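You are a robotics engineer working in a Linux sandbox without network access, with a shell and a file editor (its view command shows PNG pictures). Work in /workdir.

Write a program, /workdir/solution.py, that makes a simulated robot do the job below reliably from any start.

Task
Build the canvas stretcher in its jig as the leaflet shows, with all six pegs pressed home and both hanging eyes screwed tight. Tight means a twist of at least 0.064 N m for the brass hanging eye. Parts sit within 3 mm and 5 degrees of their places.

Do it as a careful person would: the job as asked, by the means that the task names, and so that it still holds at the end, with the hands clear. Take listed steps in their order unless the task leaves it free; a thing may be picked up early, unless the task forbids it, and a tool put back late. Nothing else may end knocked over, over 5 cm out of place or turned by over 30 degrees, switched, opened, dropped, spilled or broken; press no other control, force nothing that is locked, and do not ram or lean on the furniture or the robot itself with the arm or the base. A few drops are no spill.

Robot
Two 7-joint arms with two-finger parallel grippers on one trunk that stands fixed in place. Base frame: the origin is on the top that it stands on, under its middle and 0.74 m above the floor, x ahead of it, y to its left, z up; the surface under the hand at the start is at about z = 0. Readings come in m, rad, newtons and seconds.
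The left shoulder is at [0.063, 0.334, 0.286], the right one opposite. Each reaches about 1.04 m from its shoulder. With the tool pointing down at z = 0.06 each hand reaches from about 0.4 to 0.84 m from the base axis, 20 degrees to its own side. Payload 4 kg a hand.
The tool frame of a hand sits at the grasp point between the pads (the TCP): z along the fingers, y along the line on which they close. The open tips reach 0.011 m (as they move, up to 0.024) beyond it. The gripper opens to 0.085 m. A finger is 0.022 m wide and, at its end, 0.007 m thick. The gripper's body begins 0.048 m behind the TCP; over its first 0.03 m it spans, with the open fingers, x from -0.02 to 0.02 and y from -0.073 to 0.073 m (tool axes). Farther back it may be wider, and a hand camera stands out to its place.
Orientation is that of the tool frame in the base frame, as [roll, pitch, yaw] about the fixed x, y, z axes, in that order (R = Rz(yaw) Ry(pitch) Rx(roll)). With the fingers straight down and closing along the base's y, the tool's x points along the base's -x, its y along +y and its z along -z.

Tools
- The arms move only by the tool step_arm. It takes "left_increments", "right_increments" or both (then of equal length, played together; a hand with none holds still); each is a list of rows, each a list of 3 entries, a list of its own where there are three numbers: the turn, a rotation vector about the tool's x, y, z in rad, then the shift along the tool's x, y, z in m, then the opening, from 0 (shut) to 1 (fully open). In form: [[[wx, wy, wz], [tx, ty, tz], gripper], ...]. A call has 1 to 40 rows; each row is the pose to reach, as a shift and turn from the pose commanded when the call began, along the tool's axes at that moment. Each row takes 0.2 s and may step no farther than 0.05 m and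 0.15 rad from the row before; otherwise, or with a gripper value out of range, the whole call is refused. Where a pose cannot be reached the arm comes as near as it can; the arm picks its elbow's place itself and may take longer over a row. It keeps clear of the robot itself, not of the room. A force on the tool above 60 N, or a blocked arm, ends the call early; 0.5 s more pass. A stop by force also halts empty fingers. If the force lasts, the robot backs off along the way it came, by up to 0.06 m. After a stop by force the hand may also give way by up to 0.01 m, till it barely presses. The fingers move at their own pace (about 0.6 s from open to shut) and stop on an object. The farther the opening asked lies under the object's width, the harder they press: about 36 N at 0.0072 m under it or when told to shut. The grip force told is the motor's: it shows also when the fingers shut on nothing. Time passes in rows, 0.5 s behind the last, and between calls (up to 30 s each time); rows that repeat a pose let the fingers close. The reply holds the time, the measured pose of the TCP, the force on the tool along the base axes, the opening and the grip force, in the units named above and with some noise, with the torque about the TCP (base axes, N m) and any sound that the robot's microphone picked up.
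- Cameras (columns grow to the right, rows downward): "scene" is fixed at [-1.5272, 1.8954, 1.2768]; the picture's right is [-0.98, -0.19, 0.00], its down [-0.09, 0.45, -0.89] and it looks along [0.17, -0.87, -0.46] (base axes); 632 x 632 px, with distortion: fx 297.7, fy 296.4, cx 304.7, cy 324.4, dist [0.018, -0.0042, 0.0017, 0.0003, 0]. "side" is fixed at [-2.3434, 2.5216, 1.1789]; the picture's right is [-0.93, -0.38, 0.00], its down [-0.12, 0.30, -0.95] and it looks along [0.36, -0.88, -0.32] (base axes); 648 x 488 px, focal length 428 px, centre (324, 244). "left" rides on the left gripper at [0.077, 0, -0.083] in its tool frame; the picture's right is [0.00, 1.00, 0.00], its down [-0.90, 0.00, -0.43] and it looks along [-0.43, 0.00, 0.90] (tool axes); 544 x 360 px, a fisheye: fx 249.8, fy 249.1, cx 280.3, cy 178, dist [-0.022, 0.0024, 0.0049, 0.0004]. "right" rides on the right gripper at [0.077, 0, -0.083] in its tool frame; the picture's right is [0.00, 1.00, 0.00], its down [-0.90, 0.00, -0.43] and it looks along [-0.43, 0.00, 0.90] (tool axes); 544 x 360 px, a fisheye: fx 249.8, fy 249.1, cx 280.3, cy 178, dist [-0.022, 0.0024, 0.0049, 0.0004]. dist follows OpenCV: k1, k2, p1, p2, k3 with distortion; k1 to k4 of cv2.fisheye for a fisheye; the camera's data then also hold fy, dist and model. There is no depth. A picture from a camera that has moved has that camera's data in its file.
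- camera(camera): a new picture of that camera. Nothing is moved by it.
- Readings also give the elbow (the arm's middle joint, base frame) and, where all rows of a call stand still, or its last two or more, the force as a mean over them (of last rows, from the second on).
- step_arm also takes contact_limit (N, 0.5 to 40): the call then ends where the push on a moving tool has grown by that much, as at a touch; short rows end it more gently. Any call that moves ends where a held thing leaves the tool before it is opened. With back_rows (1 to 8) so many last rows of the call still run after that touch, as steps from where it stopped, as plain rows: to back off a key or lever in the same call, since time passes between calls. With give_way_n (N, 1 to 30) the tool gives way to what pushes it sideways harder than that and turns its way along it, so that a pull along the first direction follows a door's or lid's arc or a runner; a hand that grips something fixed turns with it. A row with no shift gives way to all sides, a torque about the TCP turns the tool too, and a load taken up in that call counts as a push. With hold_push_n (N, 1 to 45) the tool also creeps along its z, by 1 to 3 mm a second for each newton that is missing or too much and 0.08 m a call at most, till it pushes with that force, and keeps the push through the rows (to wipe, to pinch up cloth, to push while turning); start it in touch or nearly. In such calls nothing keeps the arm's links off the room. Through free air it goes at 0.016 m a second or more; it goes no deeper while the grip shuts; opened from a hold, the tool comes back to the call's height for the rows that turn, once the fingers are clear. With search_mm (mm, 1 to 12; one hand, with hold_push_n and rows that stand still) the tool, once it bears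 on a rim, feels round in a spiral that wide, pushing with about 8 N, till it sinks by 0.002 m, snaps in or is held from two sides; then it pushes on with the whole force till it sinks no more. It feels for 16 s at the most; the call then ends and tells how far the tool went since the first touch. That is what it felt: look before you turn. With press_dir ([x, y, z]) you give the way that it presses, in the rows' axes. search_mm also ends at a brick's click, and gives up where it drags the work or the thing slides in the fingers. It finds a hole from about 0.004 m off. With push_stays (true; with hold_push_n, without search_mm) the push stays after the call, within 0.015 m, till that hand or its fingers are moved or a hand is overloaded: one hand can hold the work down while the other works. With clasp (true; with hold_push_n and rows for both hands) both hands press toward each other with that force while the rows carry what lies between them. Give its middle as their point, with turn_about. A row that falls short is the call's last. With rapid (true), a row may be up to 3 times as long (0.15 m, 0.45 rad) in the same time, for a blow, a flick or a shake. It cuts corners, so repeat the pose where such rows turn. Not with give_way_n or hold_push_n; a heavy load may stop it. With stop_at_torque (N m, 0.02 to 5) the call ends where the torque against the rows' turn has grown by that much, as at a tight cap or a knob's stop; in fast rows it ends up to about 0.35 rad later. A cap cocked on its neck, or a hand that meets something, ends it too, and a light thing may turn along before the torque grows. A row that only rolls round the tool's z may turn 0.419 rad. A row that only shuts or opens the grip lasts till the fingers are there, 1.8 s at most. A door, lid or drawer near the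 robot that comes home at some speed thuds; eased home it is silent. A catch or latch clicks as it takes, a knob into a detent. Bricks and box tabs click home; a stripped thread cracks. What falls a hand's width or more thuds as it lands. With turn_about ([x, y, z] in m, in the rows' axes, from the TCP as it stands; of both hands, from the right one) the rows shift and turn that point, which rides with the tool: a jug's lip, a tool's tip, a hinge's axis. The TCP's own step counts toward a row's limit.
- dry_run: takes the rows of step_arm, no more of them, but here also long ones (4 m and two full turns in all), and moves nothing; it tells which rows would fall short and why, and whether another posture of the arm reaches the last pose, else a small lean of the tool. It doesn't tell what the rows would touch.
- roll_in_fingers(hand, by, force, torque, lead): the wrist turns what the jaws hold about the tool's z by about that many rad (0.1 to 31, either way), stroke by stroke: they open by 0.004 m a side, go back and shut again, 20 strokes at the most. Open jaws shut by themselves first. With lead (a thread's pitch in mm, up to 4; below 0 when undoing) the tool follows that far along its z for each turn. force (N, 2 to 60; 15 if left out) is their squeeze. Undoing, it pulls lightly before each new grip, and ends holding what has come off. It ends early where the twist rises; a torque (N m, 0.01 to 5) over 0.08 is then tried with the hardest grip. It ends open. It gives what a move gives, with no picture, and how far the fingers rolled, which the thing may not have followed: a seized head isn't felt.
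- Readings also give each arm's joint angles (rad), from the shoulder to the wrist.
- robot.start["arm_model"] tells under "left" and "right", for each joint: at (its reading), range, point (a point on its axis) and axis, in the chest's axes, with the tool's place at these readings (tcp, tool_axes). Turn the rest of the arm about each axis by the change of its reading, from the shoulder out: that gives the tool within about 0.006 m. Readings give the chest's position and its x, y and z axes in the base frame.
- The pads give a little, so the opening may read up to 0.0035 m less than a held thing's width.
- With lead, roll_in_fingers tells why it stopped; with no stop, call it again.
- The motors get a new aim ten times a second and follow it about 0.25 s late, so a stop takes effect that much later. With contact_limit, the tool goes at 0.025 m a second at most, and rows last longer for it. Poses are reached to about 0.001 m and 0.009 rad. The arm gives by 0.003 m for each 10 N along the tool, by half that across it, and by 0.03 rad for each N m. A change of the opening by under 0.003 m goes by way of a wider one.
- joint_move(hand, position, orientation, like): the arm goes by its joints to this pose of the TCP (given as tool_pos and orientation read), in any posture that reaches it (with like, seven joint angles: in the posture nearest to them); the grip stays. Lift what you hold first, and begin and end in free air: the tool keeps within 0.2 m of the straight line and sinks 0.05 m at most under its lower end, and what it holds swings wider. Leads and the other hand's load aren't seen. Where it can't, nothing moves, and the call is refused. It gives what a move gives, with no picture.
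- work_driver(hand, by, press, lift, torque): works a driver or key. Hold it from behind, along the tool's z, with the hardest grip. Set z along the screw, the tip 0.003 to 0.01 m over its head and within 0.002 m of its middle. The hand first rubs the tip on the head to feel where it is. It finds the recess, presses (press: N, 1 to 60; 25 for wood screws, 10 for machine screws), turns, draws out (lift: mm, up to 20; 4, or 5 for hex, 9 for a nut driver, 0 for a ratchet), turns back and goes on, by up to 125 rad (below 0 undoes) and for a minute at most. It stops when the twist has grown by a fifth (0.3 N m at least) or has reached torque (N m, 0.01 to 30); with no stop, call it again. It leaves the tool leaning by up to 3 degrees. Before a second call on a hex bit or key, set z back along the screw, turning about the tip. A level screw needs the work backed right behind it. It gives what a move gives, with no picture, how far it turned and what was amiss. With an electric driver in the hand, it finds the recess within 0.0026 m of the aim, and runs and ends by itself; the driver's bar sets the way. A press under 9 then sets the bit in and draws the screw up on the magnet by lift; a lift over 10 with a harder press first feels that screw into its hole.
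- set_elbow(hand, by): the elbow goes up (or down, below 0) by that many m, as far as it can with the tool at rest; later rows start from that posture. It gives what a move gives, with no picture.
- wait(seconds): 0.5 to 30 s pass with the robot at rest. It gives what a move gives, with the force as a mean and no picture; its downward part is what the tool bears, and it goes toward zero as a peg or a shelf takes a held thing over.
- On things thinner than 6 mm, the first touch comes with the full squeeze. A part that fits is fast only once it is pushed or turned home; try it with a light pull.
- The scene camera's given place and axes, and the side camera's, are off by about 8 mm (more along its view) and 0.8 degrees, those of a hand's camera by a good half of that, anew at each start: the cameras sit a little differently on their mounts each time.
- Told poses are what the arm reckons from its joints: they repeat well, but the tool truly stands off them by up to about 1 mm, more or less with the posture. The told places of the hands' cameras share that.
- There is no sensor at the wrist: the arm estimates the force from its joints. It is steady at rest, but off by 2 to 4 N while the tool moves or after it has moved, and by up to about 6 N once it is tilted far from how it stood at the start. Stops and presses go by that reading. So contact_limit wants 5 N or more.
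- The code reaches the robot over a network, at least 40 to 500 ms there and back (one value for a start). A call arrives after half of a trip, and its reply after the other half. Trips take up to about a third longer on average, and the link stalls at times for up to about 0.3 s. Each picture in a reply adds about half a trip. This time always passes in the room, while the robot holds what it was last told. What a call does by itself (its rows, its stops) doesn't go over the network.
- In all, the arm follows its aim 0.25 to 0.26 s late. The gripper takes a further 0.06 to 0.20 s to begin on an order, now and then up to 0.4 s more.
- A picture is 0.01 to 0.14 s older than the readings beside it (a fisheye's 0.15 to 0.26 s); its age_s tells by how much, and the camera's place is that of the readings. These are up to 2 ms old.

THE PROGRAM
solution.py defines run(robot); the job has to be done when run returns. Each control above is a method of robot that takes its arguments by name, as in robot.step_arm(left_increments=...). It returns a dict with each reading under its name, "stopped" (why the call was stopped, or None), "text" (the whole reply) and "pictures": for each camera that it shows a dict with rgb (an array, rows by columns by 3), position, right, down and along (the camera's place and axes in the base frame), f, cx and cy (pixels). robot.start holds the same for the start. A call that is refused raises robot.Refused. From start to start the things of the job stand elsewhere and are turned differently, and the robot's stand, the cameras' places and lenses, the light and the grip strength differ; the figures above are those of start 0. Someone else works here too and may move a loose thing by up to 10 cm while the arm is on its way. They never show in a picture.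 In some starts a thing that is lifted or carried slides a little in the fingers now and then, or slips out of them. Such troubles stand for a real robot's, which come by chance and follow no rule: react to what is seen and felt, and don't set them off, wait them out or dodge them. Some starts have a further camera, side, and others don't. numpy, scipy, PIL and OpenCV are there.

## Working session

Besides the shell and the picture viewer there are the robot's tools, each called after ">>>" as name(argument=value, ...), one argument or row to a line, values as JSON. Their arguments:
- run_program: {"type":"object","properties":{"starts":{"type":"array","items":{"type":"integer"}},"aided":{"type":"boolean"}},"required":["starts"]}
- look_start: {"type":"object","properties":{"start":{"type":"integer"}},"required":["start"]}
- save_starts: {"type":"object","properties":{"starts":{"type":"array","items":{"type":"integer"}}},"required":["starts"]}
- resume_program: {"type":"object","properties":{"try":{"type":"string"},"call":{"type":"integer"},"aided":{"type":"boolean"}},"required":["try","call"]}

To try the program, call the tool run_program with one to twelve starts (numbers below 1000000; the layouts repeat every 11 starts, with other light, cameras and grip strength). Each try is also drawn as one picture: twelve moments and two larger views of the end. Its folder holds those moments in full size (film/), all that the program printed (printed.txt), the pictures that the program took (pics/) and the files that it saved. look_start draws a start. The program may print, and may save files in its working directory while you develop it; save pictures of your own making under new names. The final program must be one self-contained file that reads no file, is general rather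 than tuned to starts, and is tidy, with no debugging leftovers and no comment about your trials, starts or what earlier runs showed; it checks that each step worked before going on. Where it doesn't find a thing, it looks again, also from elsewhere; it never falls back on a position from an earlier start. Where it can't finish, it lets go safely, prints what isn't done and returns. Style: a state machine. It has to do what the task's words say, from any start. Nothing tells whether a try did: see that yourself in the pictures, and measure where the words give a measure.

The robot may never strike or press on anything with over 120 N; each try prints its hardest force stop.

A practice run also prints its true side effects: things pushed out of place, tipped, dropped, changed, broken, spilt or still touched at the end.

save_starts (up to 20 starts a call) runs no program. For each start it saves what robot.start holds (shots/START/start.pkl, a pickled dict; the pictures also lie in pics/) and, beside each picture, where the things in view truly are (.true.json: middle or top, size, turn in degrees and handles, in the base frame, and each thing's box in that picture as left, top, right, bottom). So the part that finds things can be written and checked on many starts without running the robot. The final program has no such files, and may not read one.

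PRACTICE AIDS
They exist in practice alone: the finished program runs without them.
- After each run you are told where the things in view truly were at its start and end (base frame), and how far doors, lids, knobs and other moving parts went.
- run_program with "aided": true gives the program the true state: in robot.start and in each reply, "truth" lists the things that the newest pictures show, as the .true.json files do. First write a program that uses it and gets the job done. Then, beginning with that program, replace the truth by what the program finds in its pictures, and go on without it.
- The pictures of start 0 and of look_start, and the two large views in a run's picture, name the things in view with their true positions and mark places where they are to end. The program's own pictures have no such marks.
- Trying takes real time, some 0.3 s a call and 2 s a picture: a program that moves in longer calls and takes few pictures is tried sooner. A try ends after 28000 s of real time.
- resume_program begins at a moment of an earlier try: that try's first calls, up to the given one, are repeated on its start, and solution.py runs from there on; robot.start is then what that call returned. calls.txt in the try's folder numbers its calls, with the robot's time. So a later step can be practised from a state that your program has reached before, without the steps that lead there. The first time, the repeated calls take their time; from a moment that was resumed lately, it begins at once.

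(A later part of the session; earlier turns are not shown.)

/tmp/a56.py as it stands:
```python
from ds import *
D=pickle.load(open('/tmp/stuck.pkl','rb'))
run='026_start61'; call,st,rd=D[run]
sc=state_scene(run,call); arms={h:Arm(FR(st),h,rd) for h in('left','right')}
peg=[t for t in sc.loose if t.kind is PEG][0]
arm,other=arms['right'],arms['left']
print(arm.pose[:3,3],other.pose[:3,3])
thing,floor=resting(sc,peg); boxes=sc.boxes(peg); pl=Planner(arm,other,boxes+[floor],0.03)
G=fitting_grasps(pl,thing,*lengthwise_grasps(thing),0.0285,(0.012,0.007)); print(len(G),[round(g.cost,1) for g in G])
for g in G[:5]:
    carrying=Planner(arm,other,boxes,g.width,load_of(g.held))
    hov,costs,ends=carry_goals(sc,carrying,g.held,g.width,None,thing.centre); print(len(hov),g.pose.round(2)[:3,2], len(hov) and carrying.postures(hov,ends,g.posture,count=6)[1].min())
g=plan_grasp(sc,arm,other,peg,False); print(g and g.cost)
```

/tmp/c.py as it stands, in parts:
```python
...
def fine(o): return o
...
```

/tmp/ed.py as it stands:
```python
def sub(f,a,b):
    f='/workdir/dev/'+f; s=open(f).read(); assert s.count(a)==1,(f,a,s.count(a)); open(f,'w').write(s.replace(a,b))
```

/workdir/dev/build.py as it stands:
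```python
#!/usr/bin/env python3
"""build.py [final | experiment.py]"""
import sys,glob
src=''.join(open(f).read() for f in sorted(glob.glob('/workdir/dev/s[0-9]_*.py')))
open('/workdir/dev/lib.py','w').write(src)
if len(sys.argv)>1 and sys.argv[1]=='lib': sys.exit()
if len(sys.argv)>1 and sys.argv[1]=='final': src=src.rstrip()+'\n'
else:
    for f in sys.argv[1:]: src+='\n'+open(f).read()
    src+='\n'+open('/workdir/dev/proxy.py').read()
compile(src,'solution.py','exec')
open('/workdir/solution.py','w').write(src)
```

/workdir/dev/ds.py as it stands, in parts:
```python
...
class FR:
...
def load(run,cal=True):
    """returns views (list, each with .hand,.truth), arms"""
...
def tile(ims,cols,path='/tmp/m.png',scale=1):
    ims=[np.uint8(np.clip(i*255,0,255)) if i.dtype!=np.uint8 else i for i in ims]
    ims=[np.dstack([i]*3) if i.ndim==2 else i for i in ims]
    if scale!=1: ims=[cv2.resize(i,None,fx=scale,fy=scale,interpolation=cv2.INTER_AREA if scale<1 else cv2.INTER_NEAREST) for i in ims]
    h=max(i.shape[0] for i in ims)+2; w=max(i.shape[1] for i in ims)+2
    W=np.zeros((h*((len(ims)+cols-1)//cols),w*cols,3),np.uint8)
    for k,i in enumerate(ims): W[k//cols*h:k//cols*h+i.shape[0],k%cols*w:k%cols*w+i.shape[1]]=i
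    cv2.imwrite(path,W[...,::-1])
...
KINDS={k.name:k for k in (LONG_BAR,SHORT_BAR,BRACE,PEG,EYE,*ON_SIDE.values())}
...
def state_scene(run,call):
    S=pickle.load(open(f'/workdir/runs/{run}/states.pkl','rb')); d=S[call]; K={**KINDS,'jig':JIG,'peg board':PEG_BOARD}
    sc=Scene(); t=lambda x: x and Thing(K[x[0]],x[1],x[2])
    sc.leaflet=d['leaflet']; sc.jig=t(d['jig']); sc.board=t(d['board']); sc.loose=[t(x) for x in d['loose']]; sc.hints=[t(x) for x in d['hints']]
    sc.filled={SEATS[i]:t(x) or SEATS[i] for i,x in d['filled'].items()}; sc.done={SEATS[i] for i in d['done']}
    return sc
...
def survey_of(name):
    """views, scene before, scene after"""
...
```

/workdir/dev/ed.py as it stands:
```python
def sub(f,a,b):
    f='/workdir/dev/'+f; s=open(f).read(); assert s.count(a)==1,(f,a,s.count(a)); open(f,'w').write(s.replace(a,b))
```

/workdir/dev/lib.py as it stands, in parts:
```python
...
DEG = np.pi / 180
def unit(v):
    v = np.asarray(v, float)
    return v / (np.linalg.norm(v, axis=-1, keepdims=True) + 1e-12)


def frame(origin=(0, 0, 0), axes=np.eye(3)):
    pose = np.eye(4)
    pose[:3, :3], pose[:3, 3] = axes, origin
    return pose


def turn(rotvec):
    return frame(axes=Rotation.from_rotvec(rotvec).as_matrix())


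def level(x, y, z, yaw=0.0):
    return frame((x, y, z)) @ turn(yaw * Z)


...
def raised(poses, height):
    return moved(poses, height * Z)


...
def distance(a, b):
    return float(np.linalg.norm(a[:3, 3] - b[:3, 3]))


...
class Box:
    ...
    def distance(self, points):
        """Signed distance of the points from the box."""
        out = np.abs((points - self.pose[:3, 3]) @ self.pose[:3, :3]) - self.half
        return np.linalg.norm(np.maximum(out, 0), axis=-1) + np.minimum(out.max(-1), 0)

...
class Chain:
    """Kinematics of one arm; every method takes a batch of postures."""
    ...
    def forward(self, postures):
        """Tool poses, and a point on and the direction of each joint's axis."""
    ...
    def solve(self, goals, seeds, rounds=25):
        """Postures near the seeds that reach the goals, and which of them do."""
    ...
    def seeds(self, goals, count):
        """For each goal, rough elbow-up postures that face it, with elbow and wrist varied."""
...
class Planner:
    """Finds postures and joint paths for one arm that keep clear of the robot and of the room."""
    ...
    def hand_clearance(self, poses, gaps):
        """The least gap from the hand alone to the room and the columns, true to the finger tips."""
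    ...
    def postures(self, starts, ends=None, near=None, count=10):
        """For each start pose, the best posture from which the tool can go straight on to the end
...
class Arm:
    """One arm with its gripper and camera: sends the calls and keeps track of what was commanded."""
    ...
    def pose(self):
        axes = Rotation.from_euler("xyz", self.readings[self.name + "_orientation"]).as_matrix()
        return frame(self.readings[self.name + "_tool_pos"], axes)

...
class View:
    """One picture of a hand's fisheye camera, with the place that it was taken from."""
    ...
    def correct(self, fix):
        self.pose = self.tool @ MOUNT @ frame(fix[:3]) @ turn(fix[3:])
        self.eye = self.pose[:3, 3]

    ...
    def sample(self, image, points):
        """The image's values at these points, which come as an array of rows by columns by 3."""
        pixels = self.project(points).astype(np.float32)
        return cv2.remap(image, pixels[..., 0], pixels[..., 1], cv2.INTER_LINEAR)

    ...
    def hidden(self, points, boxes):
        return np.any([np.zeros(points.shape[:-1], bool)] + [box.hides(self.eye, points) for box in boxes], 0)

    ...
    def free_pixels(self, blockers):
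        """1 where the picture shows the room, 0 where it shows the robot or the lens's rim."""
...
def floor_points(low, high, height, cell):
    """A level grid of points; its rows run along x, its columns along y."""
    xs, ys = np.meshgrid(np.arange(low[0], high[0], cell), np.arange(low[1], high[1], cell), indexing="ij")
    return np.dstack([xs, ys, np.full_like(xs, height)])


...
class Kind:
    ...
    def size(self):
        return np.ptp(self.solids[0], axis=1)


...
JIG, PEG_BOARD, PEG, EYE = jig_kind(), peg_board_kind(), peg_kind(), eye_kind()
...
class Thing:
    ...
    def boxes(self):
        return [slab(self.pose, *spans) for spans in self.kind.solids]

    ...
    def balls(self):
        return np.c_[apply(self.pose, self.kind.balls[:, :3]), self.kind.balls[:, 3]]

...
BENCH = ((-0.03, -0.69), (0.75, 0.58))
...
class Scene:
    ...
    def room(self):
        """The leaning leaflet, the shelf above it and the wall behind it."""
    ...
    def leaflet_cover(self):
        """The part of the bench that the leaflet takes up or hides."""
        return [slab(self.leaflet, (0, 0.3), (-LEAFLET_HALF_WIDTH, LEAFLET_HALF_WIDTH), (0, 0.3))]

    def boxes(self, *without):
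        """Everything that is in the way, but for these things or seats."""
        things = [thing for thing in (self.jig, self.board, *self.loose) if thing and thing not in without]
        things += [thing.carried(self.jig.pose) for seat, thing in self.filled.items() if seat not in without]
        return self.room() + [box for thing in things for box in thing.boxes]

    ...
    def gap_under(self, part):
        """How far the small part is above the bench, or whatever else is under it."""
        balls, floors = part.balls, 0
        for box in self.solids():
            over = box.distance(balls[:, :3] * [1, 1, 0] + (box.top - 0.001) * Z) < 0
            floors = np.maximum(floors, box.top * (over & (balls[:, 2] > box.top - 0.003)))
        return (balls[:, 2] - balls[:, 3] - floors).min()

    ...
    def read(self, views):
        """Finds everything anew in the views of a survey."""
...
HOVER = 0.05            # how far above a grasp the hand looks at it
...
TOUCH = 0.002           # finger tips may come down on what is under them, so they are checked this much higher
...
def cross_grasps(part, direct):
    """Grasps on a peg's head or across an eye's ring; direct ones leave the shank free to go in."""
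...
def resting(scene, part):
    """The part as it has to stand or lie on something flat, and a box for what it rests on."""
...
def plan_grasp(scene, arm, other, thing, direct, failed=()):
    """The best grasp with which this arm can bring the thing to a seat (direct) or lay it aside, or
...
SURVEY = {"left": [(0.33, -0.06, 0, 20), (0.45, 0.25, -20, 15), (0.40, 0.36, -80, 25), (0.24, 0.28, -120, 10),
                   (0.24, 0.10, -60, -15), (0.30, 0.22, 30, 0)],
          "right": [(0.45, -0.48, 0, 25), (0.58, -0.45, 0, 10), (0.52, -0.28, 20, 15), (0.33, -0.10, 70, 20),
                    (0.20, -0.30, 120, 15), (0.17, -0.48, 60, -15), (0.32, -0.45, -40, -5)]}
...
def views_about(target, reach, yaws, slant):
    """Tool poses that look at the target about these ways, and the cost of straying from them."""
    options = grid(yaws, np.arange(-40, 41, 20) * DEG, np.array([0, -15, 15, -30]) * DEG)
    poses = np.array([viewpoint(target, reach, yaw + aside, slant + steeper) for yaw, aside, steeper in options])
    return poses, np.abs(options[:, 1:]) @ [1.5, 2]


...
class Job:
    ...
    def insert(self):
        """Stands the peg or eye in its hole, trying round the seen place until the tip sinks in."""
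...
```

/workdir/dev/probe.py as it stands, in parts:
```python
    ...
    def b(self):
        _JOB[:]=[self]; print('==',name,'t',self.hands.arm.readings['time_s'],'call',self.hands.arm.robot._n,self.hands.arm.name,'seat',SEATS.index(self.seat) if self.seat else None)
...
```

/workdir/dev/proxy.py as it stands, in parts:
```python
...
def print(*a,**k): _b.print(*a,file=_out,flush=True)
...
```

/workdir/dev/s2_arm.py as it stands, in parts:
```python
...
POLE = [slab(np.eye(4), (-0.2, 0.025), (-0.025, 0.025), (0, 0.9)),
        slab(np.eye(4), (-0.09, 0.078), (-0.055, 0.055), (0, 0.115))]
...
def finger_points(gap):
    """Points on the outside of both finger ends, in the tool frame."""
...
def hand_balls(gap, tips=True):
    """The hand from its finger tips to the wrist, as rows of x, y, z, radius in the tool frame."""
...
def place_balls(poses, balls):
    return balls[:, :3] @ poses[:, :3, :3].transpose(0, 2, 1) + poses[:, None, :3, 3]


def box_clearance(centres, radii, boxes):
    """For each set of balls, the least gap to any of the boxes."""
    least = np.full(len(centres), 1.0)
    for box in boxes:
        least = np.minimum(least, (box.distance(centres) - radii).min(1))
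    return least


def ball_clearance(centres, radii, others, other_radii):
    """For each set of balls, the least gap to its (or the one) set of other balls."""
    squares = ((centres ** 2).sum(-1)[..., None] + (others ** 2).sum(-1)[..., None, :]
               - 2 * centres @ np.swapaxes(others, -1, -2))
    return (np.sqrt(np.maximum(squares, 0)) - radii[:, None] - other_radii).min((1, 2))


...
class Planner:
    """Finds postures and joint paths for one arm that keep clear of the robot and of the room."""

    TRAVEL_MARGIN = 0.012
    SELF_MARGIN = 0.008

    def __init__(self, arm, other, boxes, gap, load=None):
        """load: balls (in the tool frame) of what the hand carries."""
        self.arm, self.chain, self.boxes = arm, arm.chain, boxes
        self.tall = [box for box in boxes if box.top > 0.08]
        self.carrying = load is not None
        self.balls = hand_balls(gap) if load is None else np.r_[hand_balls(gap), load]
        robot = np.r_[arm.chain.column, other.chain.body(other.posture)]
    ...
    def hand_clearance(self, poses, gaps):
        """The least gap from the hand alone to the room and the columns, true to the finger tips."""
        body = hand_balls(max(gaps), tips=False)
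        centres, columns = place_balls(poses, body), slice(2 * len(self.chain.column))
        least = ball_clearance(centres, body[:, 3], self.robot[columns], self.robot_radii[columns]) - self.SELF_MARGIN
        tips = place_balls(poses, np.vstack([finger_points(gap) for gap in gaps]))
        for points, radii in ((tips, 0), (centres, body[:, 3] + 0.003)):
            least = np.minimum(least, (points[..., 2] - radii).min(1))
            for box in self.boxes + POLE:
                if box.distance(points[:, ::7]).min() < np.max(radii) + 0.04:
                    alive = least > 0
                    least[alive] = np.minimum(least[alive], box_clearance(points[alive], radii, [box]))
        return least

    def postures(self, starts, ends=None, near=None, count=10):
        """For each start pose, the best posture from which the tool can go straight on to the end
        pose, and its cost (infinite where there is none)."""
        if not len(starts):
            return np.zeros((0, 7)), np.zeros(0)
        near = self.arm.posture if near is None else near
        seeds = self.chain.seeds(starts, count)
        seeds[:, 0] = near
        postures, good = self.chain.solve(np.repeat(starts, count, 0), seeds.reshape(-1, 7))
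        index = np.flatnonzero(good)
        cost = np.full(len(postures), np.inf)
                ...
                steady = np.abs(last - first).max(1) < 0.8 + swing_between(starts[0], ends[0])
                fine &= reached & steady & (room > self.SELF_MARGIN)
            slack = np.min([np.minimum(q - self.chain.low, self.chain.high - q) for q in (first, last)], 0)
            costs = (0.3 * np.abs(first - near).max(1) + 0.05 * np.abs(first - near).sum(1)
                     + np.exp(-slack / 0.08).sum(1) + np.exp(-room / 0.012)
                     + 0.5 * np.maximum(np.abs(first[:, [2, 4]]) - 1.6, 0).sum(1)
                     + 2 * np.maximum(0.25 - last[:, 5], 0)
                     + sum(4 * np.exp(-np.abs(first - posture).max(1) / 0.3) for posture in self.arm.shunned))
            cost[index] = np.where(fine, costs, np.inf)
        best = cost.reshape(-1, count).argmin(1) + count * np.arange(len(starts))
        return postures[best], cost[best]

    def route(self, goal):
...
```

View /tmp/m.png

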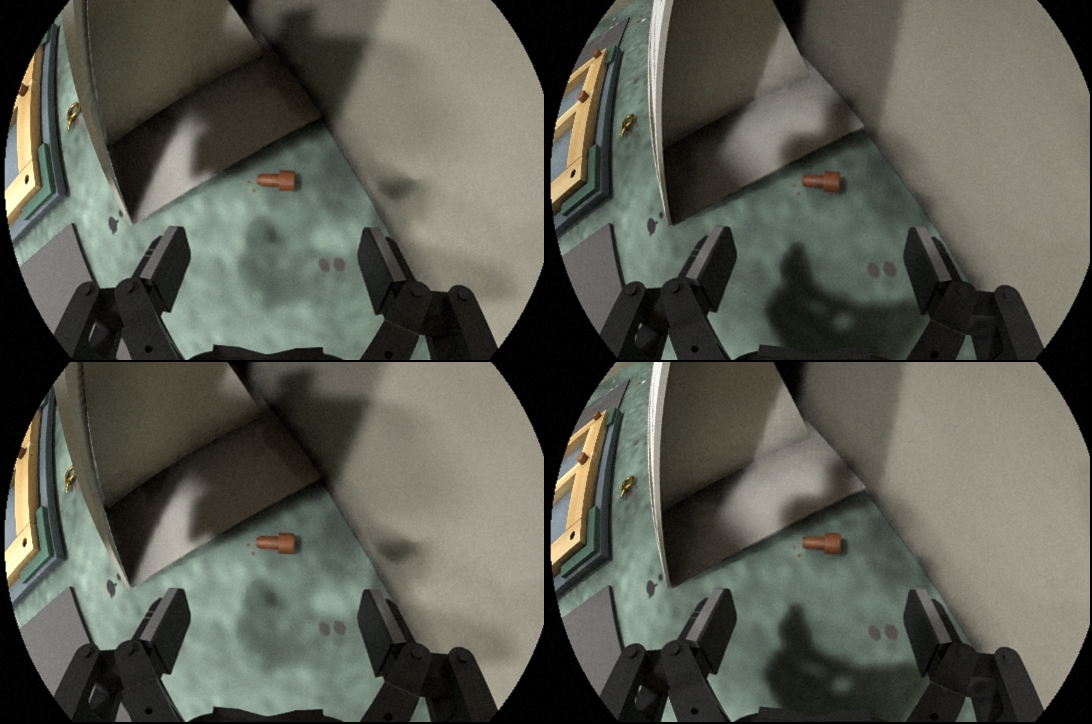

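```bash
cd /workdir && cp -r dev /tmp/dev_bak_1030 && dev/py - <<'E'
from ed import sub
sub('s2_arm.py','''        """The least gap from the hand alone to the room and the columns, true to the finger tips."""
        body = hand_balls(max(gaps), tips=False)
        centres, columns = place_balls(poses, body), slice(2 * len(self.chain.column))
        least = ball_clearance(centres, body[:, 3], self.robot[columns], self.robot_radii[columns]) - self.SELF_MARGIN
        tips = place_balls(poses, np.vstack([finger_points(gap) for gap in gaps]))
        for points, radii in ((tips, 0), (centres, body[:, 3] + 0.003)):
            least = np.minimum(least, (points[..., 2] - radii).min(1))
            for box in self.boxes + POLE:
''','''        """The least gap from the hand alone to what is low, true to the finger tips, and beyond the
        margin to what is tall."""
        whole, body = hand_balls(max(gaps)), hand_balls(max(gaps), tips=False)
        centres, columns = place_balls(poses, whole), slice(2 * len(self.chain.column))
        least = np.minimum(ball_clearance(centres, whole[:, 3], self.robot[columns], self.robot_radii[columns]),
                           box_clearance(centres, whole[:, 3], self.tall + POLE)) - self.MARGIN
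        tips = place_balls(poses, np.vstack([finger_points(gap) for gap in gaps]))
        for points, radii in ((tips, 0), (place_balls(poses, body), body[:, 3] + 0.003)):
            least = np.minimum(least, (points[..., 2] - radii).min(1))
            for box in self.boxes:
''')
import re
s=open('/workdir/dev/s2_arm.py').read().replace('SELF_MARGIN','MARGIN'); open('/workdir/dev/s2_arm.py','w').write(s)
E
grep -n "MARGIN" dev/s*.py; dev/py /tmp/a55.py; dev/py /tmp/a56.py
```

```text
dev/s2_arm.py:5:JOINT_MARGIN = np.array([0.05, 0.05, 0.05, 0.03, 0.05, 0.04, 0.06])
dev/s2_arm.py:70:        self.low, self.high = np.array(model["range"]).T + [JOINT_MARGIN, -JOINT_MARGIN]
dev/s2_arm.py:137:    TRAVEL_MARGIN = 0.012
dev/s2_arm.py:138:    MARGIN = 0.008
dev/s2_arm.py:173:                           box_clearance(centres, whole[:, 3], self.tall + POLE)) - self.MARGIN
dev/s2_arm.py:197:            fine = room > self.MARGIN
dev/s2_arm.py:203:                fine &= reached & steady & (room > self.MARGIN)
dev/s2_arm.py:218:        end_room = np.minimum(self.clearance(ends), self.TRAVEL_MARGIN) - 0.002
dev/s2_arm.py:224:            needed = np.minimum(self.TRAVEL_MARGIN, (end_room + 0.03 * away).min(1))
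026_start54 [ 0.04770475 -0.26101746  0.01443792] [-0.01467914  0.02941889 -0.99945938] [ 0.507 -0.051] 0.0
right direct none
right aside 3696 room 54 max 0.0027 ik 238 clear max -0.0119 body -0.0119 postures 0
right length none
left direct none
left aside 3696 room 54 max 0.0027 ik 409 clear max 0.0116 body 0.0116 postures 0
left length none
026_start61 [ 0.68647154 -0.32669877  0.00777537] [ 0.84450178 -0.53507962  0.02250651] [ 0.555 -0.087] 0.0
right direct 334 no room -0.008228248218867033
right aside 1416 no room 0.0003058219255516713
right length 1726 room 16 max 0.002 ik 87 clear max 0.0113 body 0.1078 postures 16
left direct 334 no room -0.008228248218867033
left aside 1416 no room 0.0003058219255516713
left length 1726 room 16 max 0.002 ik 0 clear max 0.0 body 0.0 postures 0
[ 0.2498 -0.6195  0.2002] [0.2495 0.5495 0.2205]
4 [np.float64(4.1), np.float64(3.9), np.float64(7.5), np.float64(4.1)]
62 [ 0.18  0.29 -0.94] 0.13681618089596234
58 [ 0.3   0.81 -0.5 ] 0.3064484791135448
64 [ 0.17  0.47 -0.87] 0.1984169333637797
62 [ 0.12  0.32 -0.94] 0.17097909842641462
5.372925565482069
```

```bash
cd /workdir && cat > /tmp/a58.py <<'E'
from ds import *
D=pickle.load(open('/tmp/stuck.pkl','rb'))
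run='026_start54'; call,st,rd=D[run]
sc=state_scene(run,call); arms={h:Arm(FR(st),h,rd) for h in('left','right')}
peg=[t for t in sc.loose if t.kind is PEG][0]
print(arms['left'].pose[:3,3],arms['right'].pose[:3,3])
for h,o in (('left','right'),('right','left')):
    arm,other=arms[h],arms[o]
    thing,floor=resting(sc,peg); boxes=sc.boxes(peg); pl=Planner(arm,other,boxes+[floor],0.03)
    poses,costs=cross_grasps(thing,False); u=np.isfinite(costs); room=pl.hand_clearance(raised(poses[u],TOUCH),(0.016,0.024)); P=poses[u][room>-0.003]
    P=P[::len(P)//40]
    for p in P[::3]:
        q,good=pl.chain.solve(np.repeat(p[None],24,0),pl.chain.seeds(p[None],24).reshape(-1,7))
        if not good.any(): print(h,p[:3,2].round(2),'no ik'); continue
        ps,pts,_=pl.chain.forward(q[good]); s=pl
        hand, links, radii = place_balls(ps, s.balls), s.chain.links(pts), s.balls[:, 3]; own = len(s.chain.column)
        gaps = np.array([ball_clearance(hand, radii, s.robot, s.robot_radii),
                ball_clearance(hand, radii, links[:, :6], Chain.LINK_RADII[:6]),
                ball_clearance(links, Chain.LINK_RADII, s.robot[own:], s.robot_radii[own:]) - 0.015,
                box_clearance(np.concatenate([hand, links], 1), np.r_[radii, Chain.LINK_RADII], POLE),
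                box_clearance(links, Chain.LINK_RADII, s.tall) - 0.01,
                (links[..., 2] - Chain.LINK_RADII).min(1) - 0.07])
        print(h,p[:3,2].round(2),p[:3,0].round(2),good.sum(),(gaps[:,gaps.min(0).argmax()]*1e3).round())
E
dev/py /tmp/a58.py
```

```text
[ 0.3371 -0.0661  0.1945] [ 0.2496 -0.62    0.2003]
left [ 0.54 -0.54 -0.64] [ 0.45 -0.45  0.77] 24 [  4. 235. 199. -53. 476. 105.]
left [ 0.32 -0.56 -0.77] [ 0.38 -0.66  0.64] 23 [  8. 219. 161. -46. 377. 145.]
left [ 0.17 -0.62 -0.77] [ 0.2  -0.74  0.64] 23 [ 12. 208. 164. -25. 293. 145.]
left [ 0.   -0.64 -0.77] [ 0.   -0.77  0.64] 20 [  8. 208. 162. -11. 317. 145.]
left [-0.17 -0.62 -0.77] [-0.2  -0.74  0.64] 24 [  6. 211. 160.  36. 279. 145.]
left [-0.2  -0.74 -0.64] [-0.17 -0.62  0.77] 24 [  6. 192. 204.  21. 277. 106.]
left [ 0.32 -0.56 -0.77] [-0.38  0.66 -0.64] 24 [  8. 216. 161. -26. 328. 145.]
left [ 0.17 -0.62 -0.77] [-0.2   0.74 -0.64] 24 [  8. 208. 160. -21. 272. 148.]
left [ 0.17 -0.62 -0.77] [-0.2   0.74 -0.64] 24 [ 13. 207. 165. -25. 275. 145.]
left [ 0.13 -0.48 -0.87] [-0.22  0.84 -0.5 ] 24 [ 11. 224. 115.  13. 246. 158.]
left [ 0.   -0.64 -0.77] [-0.    0.77 -0.64] 24 [  8. 208. 161. -11. 301. 147.]
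left [ 0.   -0.64 -0.77] [-0.    0.77 -0.64] 24 [ 11. 207. 164. -13. 322. 145.]
left [ 0.   -0.5  -0.87] [-0.    0.87 -0.5 ] 24 [ 12. 221. 118.  27. 205. 158.]
left [-0.2  -0.74 -0.64] [ 0.17  0.62 -0.77] 24 [  7. 194. 205.   8. 174. 105.]
right [ 0.54 -0.54 -0.64] [ 0.45 -0.45  0.77] 23 [  4.  84. 240.  10. 465. 105.]
right [ 0.32 -0.56 -0.77] [ 0.38 -0.66  0.64] 24 [  8.  67. 239.   6. 464. 145.]
right [ 0.17 -0.62 -0.77] [ 0.2  -0.74  0.64] 24 [ 12.  21. 203. -14. 464.  34.]
right [ 0.   -0.64 -0.77] [ 0.   -0.77  0.64] 24 [  8.  75.  12. -11. 234. 144.]
right [-0.17 -0.62 -0.77] [-0.2  -0.74  0.64] 24 [  6.  75.  54.  36. 270. 145.]
right [-0.2  -0.74 -0.64] [-0.17 -0.62  0.77] 24 [  6.  91.  41.  21. 275. 106.]
right [ 0.32 -0.56 -0.77] [-0.38  0.66 -0.64] 20 [  8. 105. 239.   6. 464. 145.]
right [ 0.17 -0.62 -0.77] [-0.2   0.74 -0.64] 20 [  8. 102. 201. -11. 463. 148.]
right [ 0.17 -0.62 -0.77] [-0.2   0.74 -0.64] 20 [ 13. 106. 203. -15. 463. 145.]
right [ 0.13 -0.48 -0.87] no ik
right [ 0.   -0.64 -0.77] [-0.    0.77 -0.64] 20 [  8. 109.  78. -11. 310. 147.]
right [ 0.   -0.64 -0.77] [-0.    0.77 -0.64] 20 [ 11. 112.  77. -13. 310. 145.]
right [ 0.   -0.5  -0.87] no ik
right [-0.2  -0.74 -0.64] [ 0.17  0.62 -0.77] 19 [  7. 130.  81.   8. 337. 105.]
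```

```bash
cd /workdir && cat > /tmp/a59.py <<'E'
from ds import *
D=pickle.load(open('/tmp/stuck.pkl','rb'))
run='026_start54'; call,st,rd=D[run]
sc=state_scene(run,call); arms={h:Arm(FR(st),h,rd) for h in('left','right')}
peg=[t for t in sc.loose if t.kind is PEG][0]
for h,o in (('left','right'),):
    arm,other=arms[h],arms[o]
    thing,floor=resting(sc,peg); boxes=sc.boxes(peg); pl=Planner(arm,other,boxes+[floor],0.03)
    poses,costs=cross_grasps(thing,False); u=np.isfinite(costs); room=pl.hand_clearance(raised(poses[u],TOUCH),(0.016,0.024))
    P=poses[u]
    for z in np.unique(P[:,:3,2].round(2),axis=0):
        m=(np.abs(P[:,:3,2]-z)<0.011).all(1)
        if room[m].max()>-0.004:
            p=P[m][room[m].argmax()][None]
            print(z,(room[m].max()*1e3).round(1),[pl.postures(raised(p,HOVER),p,count=c)[1].round(1) for c in (6,30)])
    print(plan_grasp(sc,arm,other,peg,False))
E
dev/py /tmp/a59.py
```

```text
[-0.43 -0.75 -0.5 ] -2.6 [array([inf]), array([inf])]
[-0.38 -0.66 -0.64] -4.0 [array([inf]), array([inf])]
[-0.2  -0.74 -0.64] -0.5 [array([inf]), array([inf])]
[-0.17 -0.62 -0.77] -1.2 [array([inf]), array([inf])]
[-0.13 -0.48 -0.87] -0.8 [array([inf]), array([inf])]
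[ 0.   -0.64 -0.77] 1.9 [array([inf]), array([inf])]
[ 0.   -0.5  -0.87] 2.2 [array([inf]), array([inf])]
[ 0.13 -0.48 -0.87] 2.7 [array([inf]), array([inf])]
[ 0.17 -0.62 -0.77] 2.7 [array([inf]), array([inf])]
[ 0.25 -0.43 -0.87] 0.5 [array([inf]), array([inf])]
[ 0.32 -0.56 -0.77] 0.1 [array([inf]), array([inf])]
[ 0.35 -0.35 -0.87] -3.2 [array([inf]), array([inf])]
[ 0.45 -0.45 -0.77] -3.6 [array([inf]), array([inf])]
[ 0.54 -0.54 -0.64] -2.9 [array([inf]), array([inf])]
[ 0.61 -0.61 -0.5 ] -1.5 [array([inf]), array([inf])]
None
```

```bash
cd /workdir && cat >> /tmp/a59.py <<'E'
m=(np.abs(P[:,:3,2]-[0,-0.5,-0.87])<0.011).all(1); p=P[m][room[m].argmax()][None]; print(p[0].round(2))
for goal in (raised(p,HOVER),p):
    q,good=pl.chain.solve(np.repeat(goal,30,0),pl.chain.seeds(goal,30).reshape(-1,7))
    ps,pts,_=pl.chain.forward(q[good]); s=pl
    hand, links, radii = place_balls(ps, s.balls), s.chain.links(pts), s.balls[:, 3]; own = len(s.chain.column)
    gaps = np.array([ball_clearance(hand, radii, s.robot, s.robot_radii),
            ball_clearance(hand, radii, links[:, :6], Chain.LINK_RADII[:6]),
            ball_clearance(links, Chain.LINK_RADII, s.robot[own:], s.robot_radii[own:]) - 0.015,
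            box_clearance(np.concatenate([hand, links], 1), np.r_[radii, Chain.LINK_RADII], POLE),
            box_clearance(links, Chain.LINK_RADII, s.tall) - 0.01,
            (links[..., 2] - Chain.LINK_RADII).min(1) - 0.07])
    print(good.sum(),(gaps[3]*1e3).round(),(gaps[:,gaps.min(0).argmax()]*1e3).round(), q[good][gaps.min(0).argmax()].round(2))
E
dev/py /tmp/a59.py | tail -14
```

```text
[ 0.45 -0.45 -0.77] -3.6 [array([inf]), array([inf])]
[ 0.54 -0.54 -0.64] -2.9 [array([inf]), array([inf])]
[ 0.61 -0.61 -0.5 ] -1.5 [array([inf]), array([inf])]
None
[[-0.    1.    0.    0.05]
 [ 0.87  0.   -0.5  -0.25]
 [-0.5   0.   -0.87  0.03]
 [ 0.    0.    0.    1.  ]]
30 [ 26. -64. -27. -21. -61. -62. -24. -25. -23. -23.  -9. -18. -21. -21.
 -23. -24. -16. -24. -15. -27. -27. -13. -56. -20. -20. -63. -61. -20.
 -68. -21.] [ 11. 221. 125.  26. 186. 158.] [ 0.99  0.96 -0.99  1.9   1.71  0.71  1.72]
30 [ 27. -64.   3. -33. -63. -63.  -4.  10. -12. -23. -63. -56. -33. -40.
 -15. -11. -63.  -7. -63.   9.   3. -51. -63. -44. -43. -64. -63. -48.
 -64. -35.] [ 12. 221. 118.  27. 205. 158.] [ 1.06  1.02 -0.86  1.91  1.9   0.65  1.54]
```

```bash
cd /workdir && dev/py - <<'E'
from ed import sub
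sub('s2_arm.py','''        """For each start pose, the best posture from which the tool can go straight on to the end
        pose, and its cost (infinite where there is none)."""''','''        """For each start pose, the best posture from which the tool can go straight on to the end
        pose, and its cost (infinite where there is none). Where room is scarce, it tries more seeds."""''')
sub('s2_arm.py','''            cost[index] = np.where(fine, costs, np.inf)
''','''            cost[index] = np.where(fine, costs, np.inf)
            if not fine.any() and count < 30:
                return self.postures(starts, ends, near, 5 * count)
''')
E
cat > /tmp/gmap.py <<'E'
from ds import *
import sys
D=pickle.load(open('/tmp/stuck.pkl','rb'))
run='026_start61'; call,st,rd=D[run]
sc=state_scene(run,call); arms={h:Arm(FR(st),h,rd) for h in('left','right')}
sc.loose=[]; rng=np.random.default_rng(int(sys.argv[1])); out=[]
t0=time.time()
while time.time()-t0<400:
    kind=PEG if rng.random()<0.7 else EYE
    x,y=rng.uniform(0.0,0.74),rng.uniform(-0.66,0.45)
    tilt=rng.choice([90,0,180],p=[.85,.05,.1]) if kind is PEG else 97
    p=Thing(kind,level(x,y,0.2,rng.uniform(0,6.3))@turn(tilt*DEG*X)@frame(-kind.size[2]/2*Z))
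    if sc.leaflet_cover()[0].distance(np.array([x,y,0.01]))<0.008 or POLE[1].distance(np.array([x,y,0.01]))<0.012 or np.hypot(x-0.063,abs(y)-0.334)<0.062: continue
    p.pose=raised(p.pose,0.06-p.bottom); g0=sc.gap_under(p); p.pose=raised(p.pose,-g0)
    # only near something
    near=min([b.distance(np.array([x,y,0.01])) for b in sc.room()+sc.leaflet_cover()+POLE]+[np.hypot(x-0.063,abs(y)-0.334)-0.048])
    if near>0.08 and rng.random()<0.85: continue
    sc.loose=[p]; r=None; t1=time.time()
    for h,o in sorted((('left','right'),('right','left')),key=lambda a:np.linalg.norm(arms[a[0]].chain.foot-p.centre)):
        for direct in (True,False):
            if plan_grasp(sc,arms[h],arms[o],p,direct): r=(h,direct); break
        if r: break
    out.append((kind.name,p.pose,tilt,near,r,time.time()-t1))
pickle.dump(out,open(f'/tmp/gmap{sys.argv[1]}.pkl','wb'))
E
dev/py /tmp/a59.py | tail -9 | head -2; (dev/py /tmp/gmap.py 1 & sleep 3; dev/py /tmp/gmap.py 2; wait); cat > /tmp/gmap2.py <<'E'
from ds import *
O=sum((pickle.load(open(f'/tmp/gmap{i}.pkl','rb')) for i in (1,2)),[])
print(len(O),np.percentile([o[5] for o in O],[50,90,100]))
for lo,hi in ((0,.02),(.02,.035),(.035,.05),(.05,.08),(.08,1)):
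    S=[o for o in O if lo<=o[3]<hi]; print(lo,hi,len(S),sum(o[4] is None for o in S))
print(sorted((round(o[3]*1e3),o[0],int(o[2]),(Thing(KINDS[o[0]],o[1]).centre*1e3).round().tolist()) for o in O if o[4] is None and o[3]>0.028))
E
dev/py /tmp/gmap2.py
```

```text
 [ 0.87  0.   -0.5  -0.25]
 [-0.5   0.   -0.87  0.03]
794 [1.16363049 1.74207304 6.23703694]
0 0.02 54 29
0.02 0.035 102 18
0.035 0.05 130 1
0.05 0.08 259 0
0.08 1 249 2
[(28, 'peg', 90, [20.0, -271.0, 8.0]), (29, 'peg', 90, [699.0, -330.0, 8.0]), (29, 'peg', 90, [703.0, 156.0, 8.0]), (31, 'eye', 97, [50.0, -86.0, 4.0]), (32, 'peg', 90, [70.0, -254.0, 8.0]), (33, 'peg', 90, [26.0, -262.0, 8.0]), (36, 'peg', 90, [57.0, -251.0, 8.0]), (147, 'peg', 90, [225.0, -27.0, 26.0]), (185, 'peg', 180, [262.0, 75.0, 51.0])]
```

```bash
cd /workdir && cat > /tmp/drops.py <<'E'
import re,glob
for f in sorted(glob.glob('/workdir/runs/*/out.txt')):
    t=open(f).read().split('\n'); last=None
    for i,l in enumerate(t):
        if 'examined' in l: last=l
        if l.startswith('!! TROUBLE') and ('left the tool' in l or 'slipped' in l or 'does not stand' in l) and last:
            pos=[x for x in t[max(0,i-6):i] if '#' in x and ' t ' in x][-1:]
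            m=re.search(r'\[(.*?)\]',pos[0])[1] if pos else ''
            kind=re.search(r'examined (\w+)',last)[1]
            st=[x for x in t[:i] if x.startswith('== ')][-1].split()[1]
            if st in('lay_bar','pick') : continue
            seen=[];started=False
            for x in t[i:]:
                if x.startswith('    seen '+kind+' q'): seen.append(x); started=True
                elif started and 'filled' in x: break
            before=[x for x in t[:i] if x.startswith('    seen '+kind+' q')]
            P=lambda x:[float(a) for a in re.search(r'\[(.*?)\]',x)[1].split()]
            new=[(P(x)[:2],re.search(r'tilt(\d+)',x)[1]) for x in seen if float(re.search(r' q([\d.]+)',x)[1])>0.6 and not any(abs(P(x)[0]-P(b)[0])+abs(P(x)[1]-P(b)[1])<12 for b in before)]
            print(f.split('/')[3],st,kind,l[11:30],'at',m,'->',new)
E
python3 /tmp/drops.py | cut -c1-170
```

```text
016_start22 insert eye stopped (right hand at 0.4725, -0.2981, 0.0739 -> [([450.2, -223.7], '90'), ([456.6, -411.7], '106')]
016_start22 insert eye stopped (right hand at 0.5508, -0.3891, 0.074 -> [([626.0, -347.9], '103')]
016_start22 insert eye stopped (right hand at 0.3606, -0.2781, 0.0827 -> [([353.7, -285.5], '101')]
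022_start33 press peg the peg does not st at 0.2036, 0.0773, 0.111 -> []
025_start46 insert eye stopped (right hand at 0.341, -0.3859, 0.1056 -> [([380.0, -398.8], '93'), ([215.4, -568.1], '121'), ([143.6, -469.6], '58'), ([320.0, -644.3], '13
025_start46 insert eye stopped (right hand at 0.328, -0.3973, 0.1107 -> [([378.8, -410.0], '92'), ([218.3, -643.6], '136')]
025_start46 insert eye stopped (right hand at 0.3334, -0.3547, 0.0887 -> [([424.8, -283.1], '3')]
025_start46 insert eye stopped (right hand at 0.1646, -0.3762, 0.0965 -> [([544.2, -414.2], '90'), ([304.7, -534.6], '107'), ([397.6, -575.8], '119')]
026_start54 press peg the peg does not st at 0.2045, -0.0592, 0.1115 -> [([198.5, -43.0], '74')]
026_start54 press peg the peg does not st at 0.2049, -0.1979, 0.1113 -> [([89.7, -226.0], '88')]
026_start54 press peg the peg does not st at 0.204, -0.1974, 0.1113 -> [([196.4, -191.5], '86'), ([47.3, -260.4], '177')]
026_start55 insert peg stopped (right hand at 0.4203, -0.0913, 0.0938 -> [([469.5, -273.4], '95')]
026_start55 set_down peg the peg has slipped at 0.5832, -0.3901, 0.0776 -> [([641.2, -390.2], '178')]
026_start58 insert peg stopped (right hand at 0.2516, 0.0794, 0.0949 -> [([322.2, 26.4], '179')]
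026_start61 insert peg stopped (right hand at 0.4808, -0.4155, 0.0665 -> [([686.2, -327.7], '105')]
```

```bash
cd /workdir && cat > /tmp/sp.py <<'E'
import re,glob,collections
import numpy as np
rows=[]
for f in sorted(glob.glob('/workdir/runs/02[56]*/out.txt')):
    t=open(f).read().split('\n'); prev={}; st=None
    for i,l in enumerate(t):
        if l.startswith('== '): st=l.split()[1]
        m=re.match(r"\s+#(\d+) (\w+) ([lr]) (\{.*\})? ?t \S+ \[(.*?)\] F \[(.*?)\]",l)
        if not m: continue
        p=np.array(eval(m[5])); F=np.array(eval(m[6]))
        if m[4]=="{'contact_limit': 6}" and 'stopped in row' in t[i+1] and m[3] in prev:
            p0,F0=prev[m[3]]; e=re.search(r'ends (\S+) above',t[i+2])
            rows.append((f.split('/')[3],m[1],st,m[3],round(np.linalg.norm(p-p0)*1e3,1),float(e[1]) if e else None,F0.tolist(),F.tolist()))
        prev[m[3]]=(p,F)
print(len(rows))
for r in rows:
    if r[4]<2.2: print(*r)
E
python3 /tmp/sp.py | cut -c1-140 | head -50
```

```text
635
025_start44 185 lay_bar l 1.9 9.3 [0.9, -1.8, -0.2] [0.8, -1.7, 2.3]
025_start46 211 pick r 1.1 6.4 [1.2, 0.2, 9.8] [-0.1, -1.5, 3.1]
025_start46 263 pick r 0.9 5.0 [0.8, -0.9, 3.1] [1.2, -0.1, 0.5]
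025_start46 1400 pick r 1.9 3.3 [0.2, 0.2, 2.7] [0.4, -1.5, 4.4]
025_start46 1737 insert r 0.2 10.8 [9.2, -3.3, 12.6] [2.2, -0.6, -1.6]
025_start46 3576 give_up r 0.5 46.3 [1.8, -0.5, 2.1] [1.3, -0.7, 3.1]
026_start53 98 lay_bar l 2.0 4.2 [3.7, 4.5, 0.4] [1.9, 0.7, -0.5]
026_start55 477 insert r 2.1 -0.3 [2.2, -0.8, -1.8] [2.7, -0.8, -0.4]
026_start55 582 set_down r 0.6 49.9 [0.2, 0.0, -1.4] [0.4, 0.1, -1.2]
026_start56 164 lay_bar l 1.3 8.8 [0.9, -1.0, -0.2] [-0.5, -1.1, 1.8]
026_start57 53 pick l 0.3 5.3 [1.9, -0.3, 5.3] [1.4, 0.0, 0.7]
026_start59 176 lay_bar l 1.8 8.9 [1.0, -0.6, 1.6] [1.1, 0.1, 2.0]
026_start61 150 lay_bar l 2.0 5.8 [0.4, 0.2, -1.2] [0.5, 0.0, 0.9]
026_start61 244 lay_bar r 1.0 7.0 [-0.5, 1.6, 2.3] [-1.0, -0.1, 0.2]
026_start62 605 pick l 0.8 4.3 [-0.7, -0.3, -0.5] [-1.1, -0.7, 0.3]
026_start62 724 pick l 0.9 4.4 [-2.6, -1.0, 0.3] [-2.7, -0.9, 1.6]
026_start62 1066 pick l 0.7 4.3 [-1.3, -1.7, 0.3] [-2.6, -1.6, 1.0]
026_start63 117 pick r 0.6 5.1 [-1.4, -0.7, 2.5] [-1.4, -1.2, 3.2]
```

```bash
cd /workdir && cat > /tmp/cov.py <<'E'
from ds import *
def cover(V,boxes):
    P=floor_points(*BENCH,0.008,0.005); n=0
    for v in V:
        n=n+(v.sample(v.free,P)>0.99)*(~v.hidden(P,boxes))*(unit(v.eye-P)[...,2]>0.6)*(np.linalg.norm(v.eye-P,axis=-1)<0.45)
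    return n
def paint(n,boxes=()):
    pal=np.uint8([[0,0,0],[200,0,0],[220,200,0],[0,160,0],[0,220,120]]); im=pal[np.minimum(n,4)]
    P=floor_points(*BENCH,0.008,0.005)
    for b in boxes: im[b.distance(P)<0]=(90,90,160)
    for s in(-1,1): im[np.hypot(P[...,0]-0.063,P[...,1]-s*0.334)<0.048]=(90,90,160)
    return im[::-1,::-1]
if __name__=='__main__':
    ims=[]
    for name in ('026_start54_0','026_start54_180','026_start54_363','026_start54_651'):
        V,a,b=survey_of(name); boxes=b.room()+POLE; ims.append(paint(cover(V,boxes),boxes+b.leaflet_cover()))
    tile(ims,2,scale=2.5)
E
dev/py /tmp/cov.py
```

```text
(no output)
```

View /tmp/m.png

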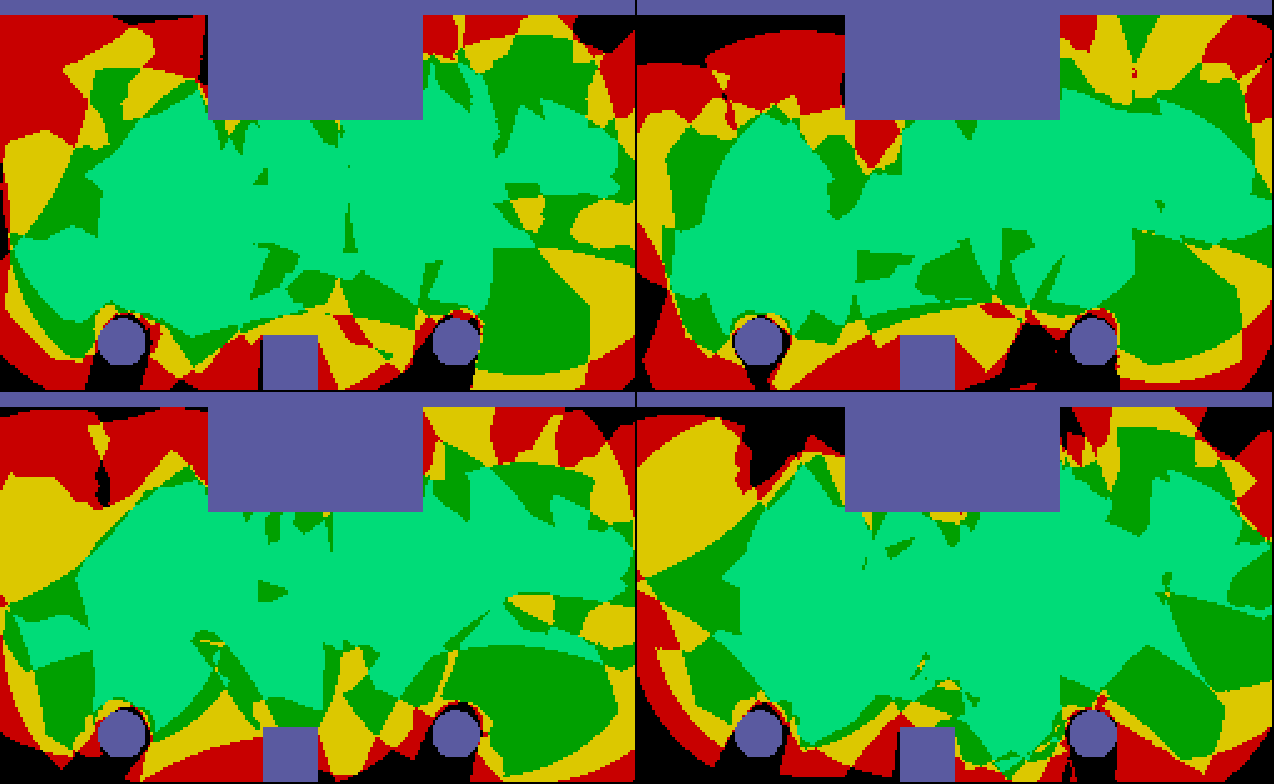

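```bash
cd /workdir && cat > /tmp/cov2.py <<'E'
from ds import *
import sys; sys.path.insert(0,'/tmp')
from cov import *
D=pickle.load(open('/tmp/stuck.pkl','rb'))
V0,_,_=survey_of('026_start54_0'); proto=V0[3]
def fake(pose,arm,other,gap=0.085):
    v=View.__new__(View); v.rgb=proto.rgb; v.tool=pose; v.gap=gap; v.focal,v.middle,v.lens=proto.focal,proto.middle,proto.lens; v.correct(np.zeros(6))
    v.free=v.free_pixels(np.r_[arm.chain.column,other.chain.body(other.posture)]); return v
call,st,rd=D['026_start61']; arms={h:Arm(FR(st),h,rd) for h in('left','right')}
scs=[state_scene('026_start54',880),state_scene('026_start61',751)]
def cov_of(sc,h,spot):
    arm,other=arms[h],arms['left' if h=='right' else 'right']
    poses,costs=views_about(np.array([*spot[:2],0]),0.3,[spot[2]*DEG],spot[3]*DEG)
    q,e=Planner(arm,other,sc.boxes(),0.085).postures(poses,count=6)
    if not np.isfinite(e).any(): return 0*floor_points(*BENCH,0.008,0.005)[...,0],np.inf
    i=np.argmin(e+costs); return cover([fake(poses[i],arm,other)],sc.room()+POLE),(costs[i],e[i])
if __name__=='__main__':
    base=[sum(cov_of(sc,h,s)[0] for h in SURVEY for s in SURVEY[h]) for sc in scs]
    C=[('left',(x,y,yaw,sl)) for x,y in ((0.62,0.28),(0.62,0.4),(0.1,0.17),(0.1,-0.17),(0.12,0.5),(0.12,0)) for yaw in range(-150,181,30) for sl in (10,30)]
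    C+=[('right',(x,y,yaw,sl)) for x,y in ((0.64,-0.38),(0.62,-0.55),(0.1,-0.17),(0.1,0.17),(0.12,-0.55),(0.12,0)) for yaw in range(-150,181,30) for sl in (10,30)]
    R=[[cov_of(sc,h,s) for sc in scs] for h,s in C]
    pickle.dump((base,C,R),open('/tmp/cov2.pkl','wb'))
E
time dev/py /tmp/cov2.py; cat > /tmp/cov3.py <<'E'
from ds import *
import sys; sys.path.insert(0,'/tmp')
from cov import *
base,C,R=pickle.load(open('/tmp/cov2.pkl','rb'))
scs=[state_scene('026_start54',880),state_scene('026_start61',751)]
P=floor_points(*BENCH,0.008,0.005); W=(P[...,0]>0.0)*(P[...,1]<0.5)*(P[...,1]>-0.66)*np.where(P[...,1]>0.4,0.4,1)
val=np.array([0,0.3,0.8,1,1.05])
score=lambda N: sum((val[np.minimum(n,4).astype(int)]*W*(sc.leaflet_cover()[0].distance(P)>0)*(P[...,0]<sc.leaflet[0,3]+0.21)).sum() for n,sc in zip(N,scs))
N=base; ims=[paint(np.int32(N[0]),scs[0].leaflet_cover()+POLE)]
for k in range(7):
    g=[score([n+r[0] for n,r in zip(N,rr)])-score(N)-60*sum(np.sum(r[1]) for r in rr) for rr in R]; i=int(np.argmax(g)); print(C[i],round(g[i]),[np.round(r[1],2) for r in R[i]])
    N=[n+r[0] for n,r in zip(N,R[i])]
    if k in(3,6): ims.append(paint(np.int32(N[0]),scs[0].leaflet_cover()+POLE))
ims.append(paint(np.int32(N[1]),scs[1].leaflet_cover()+POLE)); tile(ims,2,scale=2)
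E
dev/py /tmp/cov3.py
```

```text
('left', (0.62, 0.28, -30, 30)) 1742 [array([0.  , 0.35]), array([0.  , 0.33])]
('right', (0.62, -0.55, -60, 30)) 1395 [array([0. , 0.5]), array([0.  , 0.49])]
('right', (0.12, 0, 0, 10)) 880 [array([0.52, 0.79]), array([0.52, 0.79])]
('left', (0.62, 0.4, 30, 30)) 769 [array([0.  , 0.51]), array([0. , 0.5])]
('right', (0.12, -0.55, -150, 30)) 646 [array([0.  , 0.34]), array([0.  , 0.34])]
('right', (0.62, -0.55, -150, 10)) 608 [array([0.  , 0.48]), array([0.  , 0.41])]
('left', (0.1, -0.17, -150, 30)) 262 [array([0. , 0.7]), array([0. , 0.7])]
real	0m36.122s
user	0m34.964s
sys	0m1.107s
```

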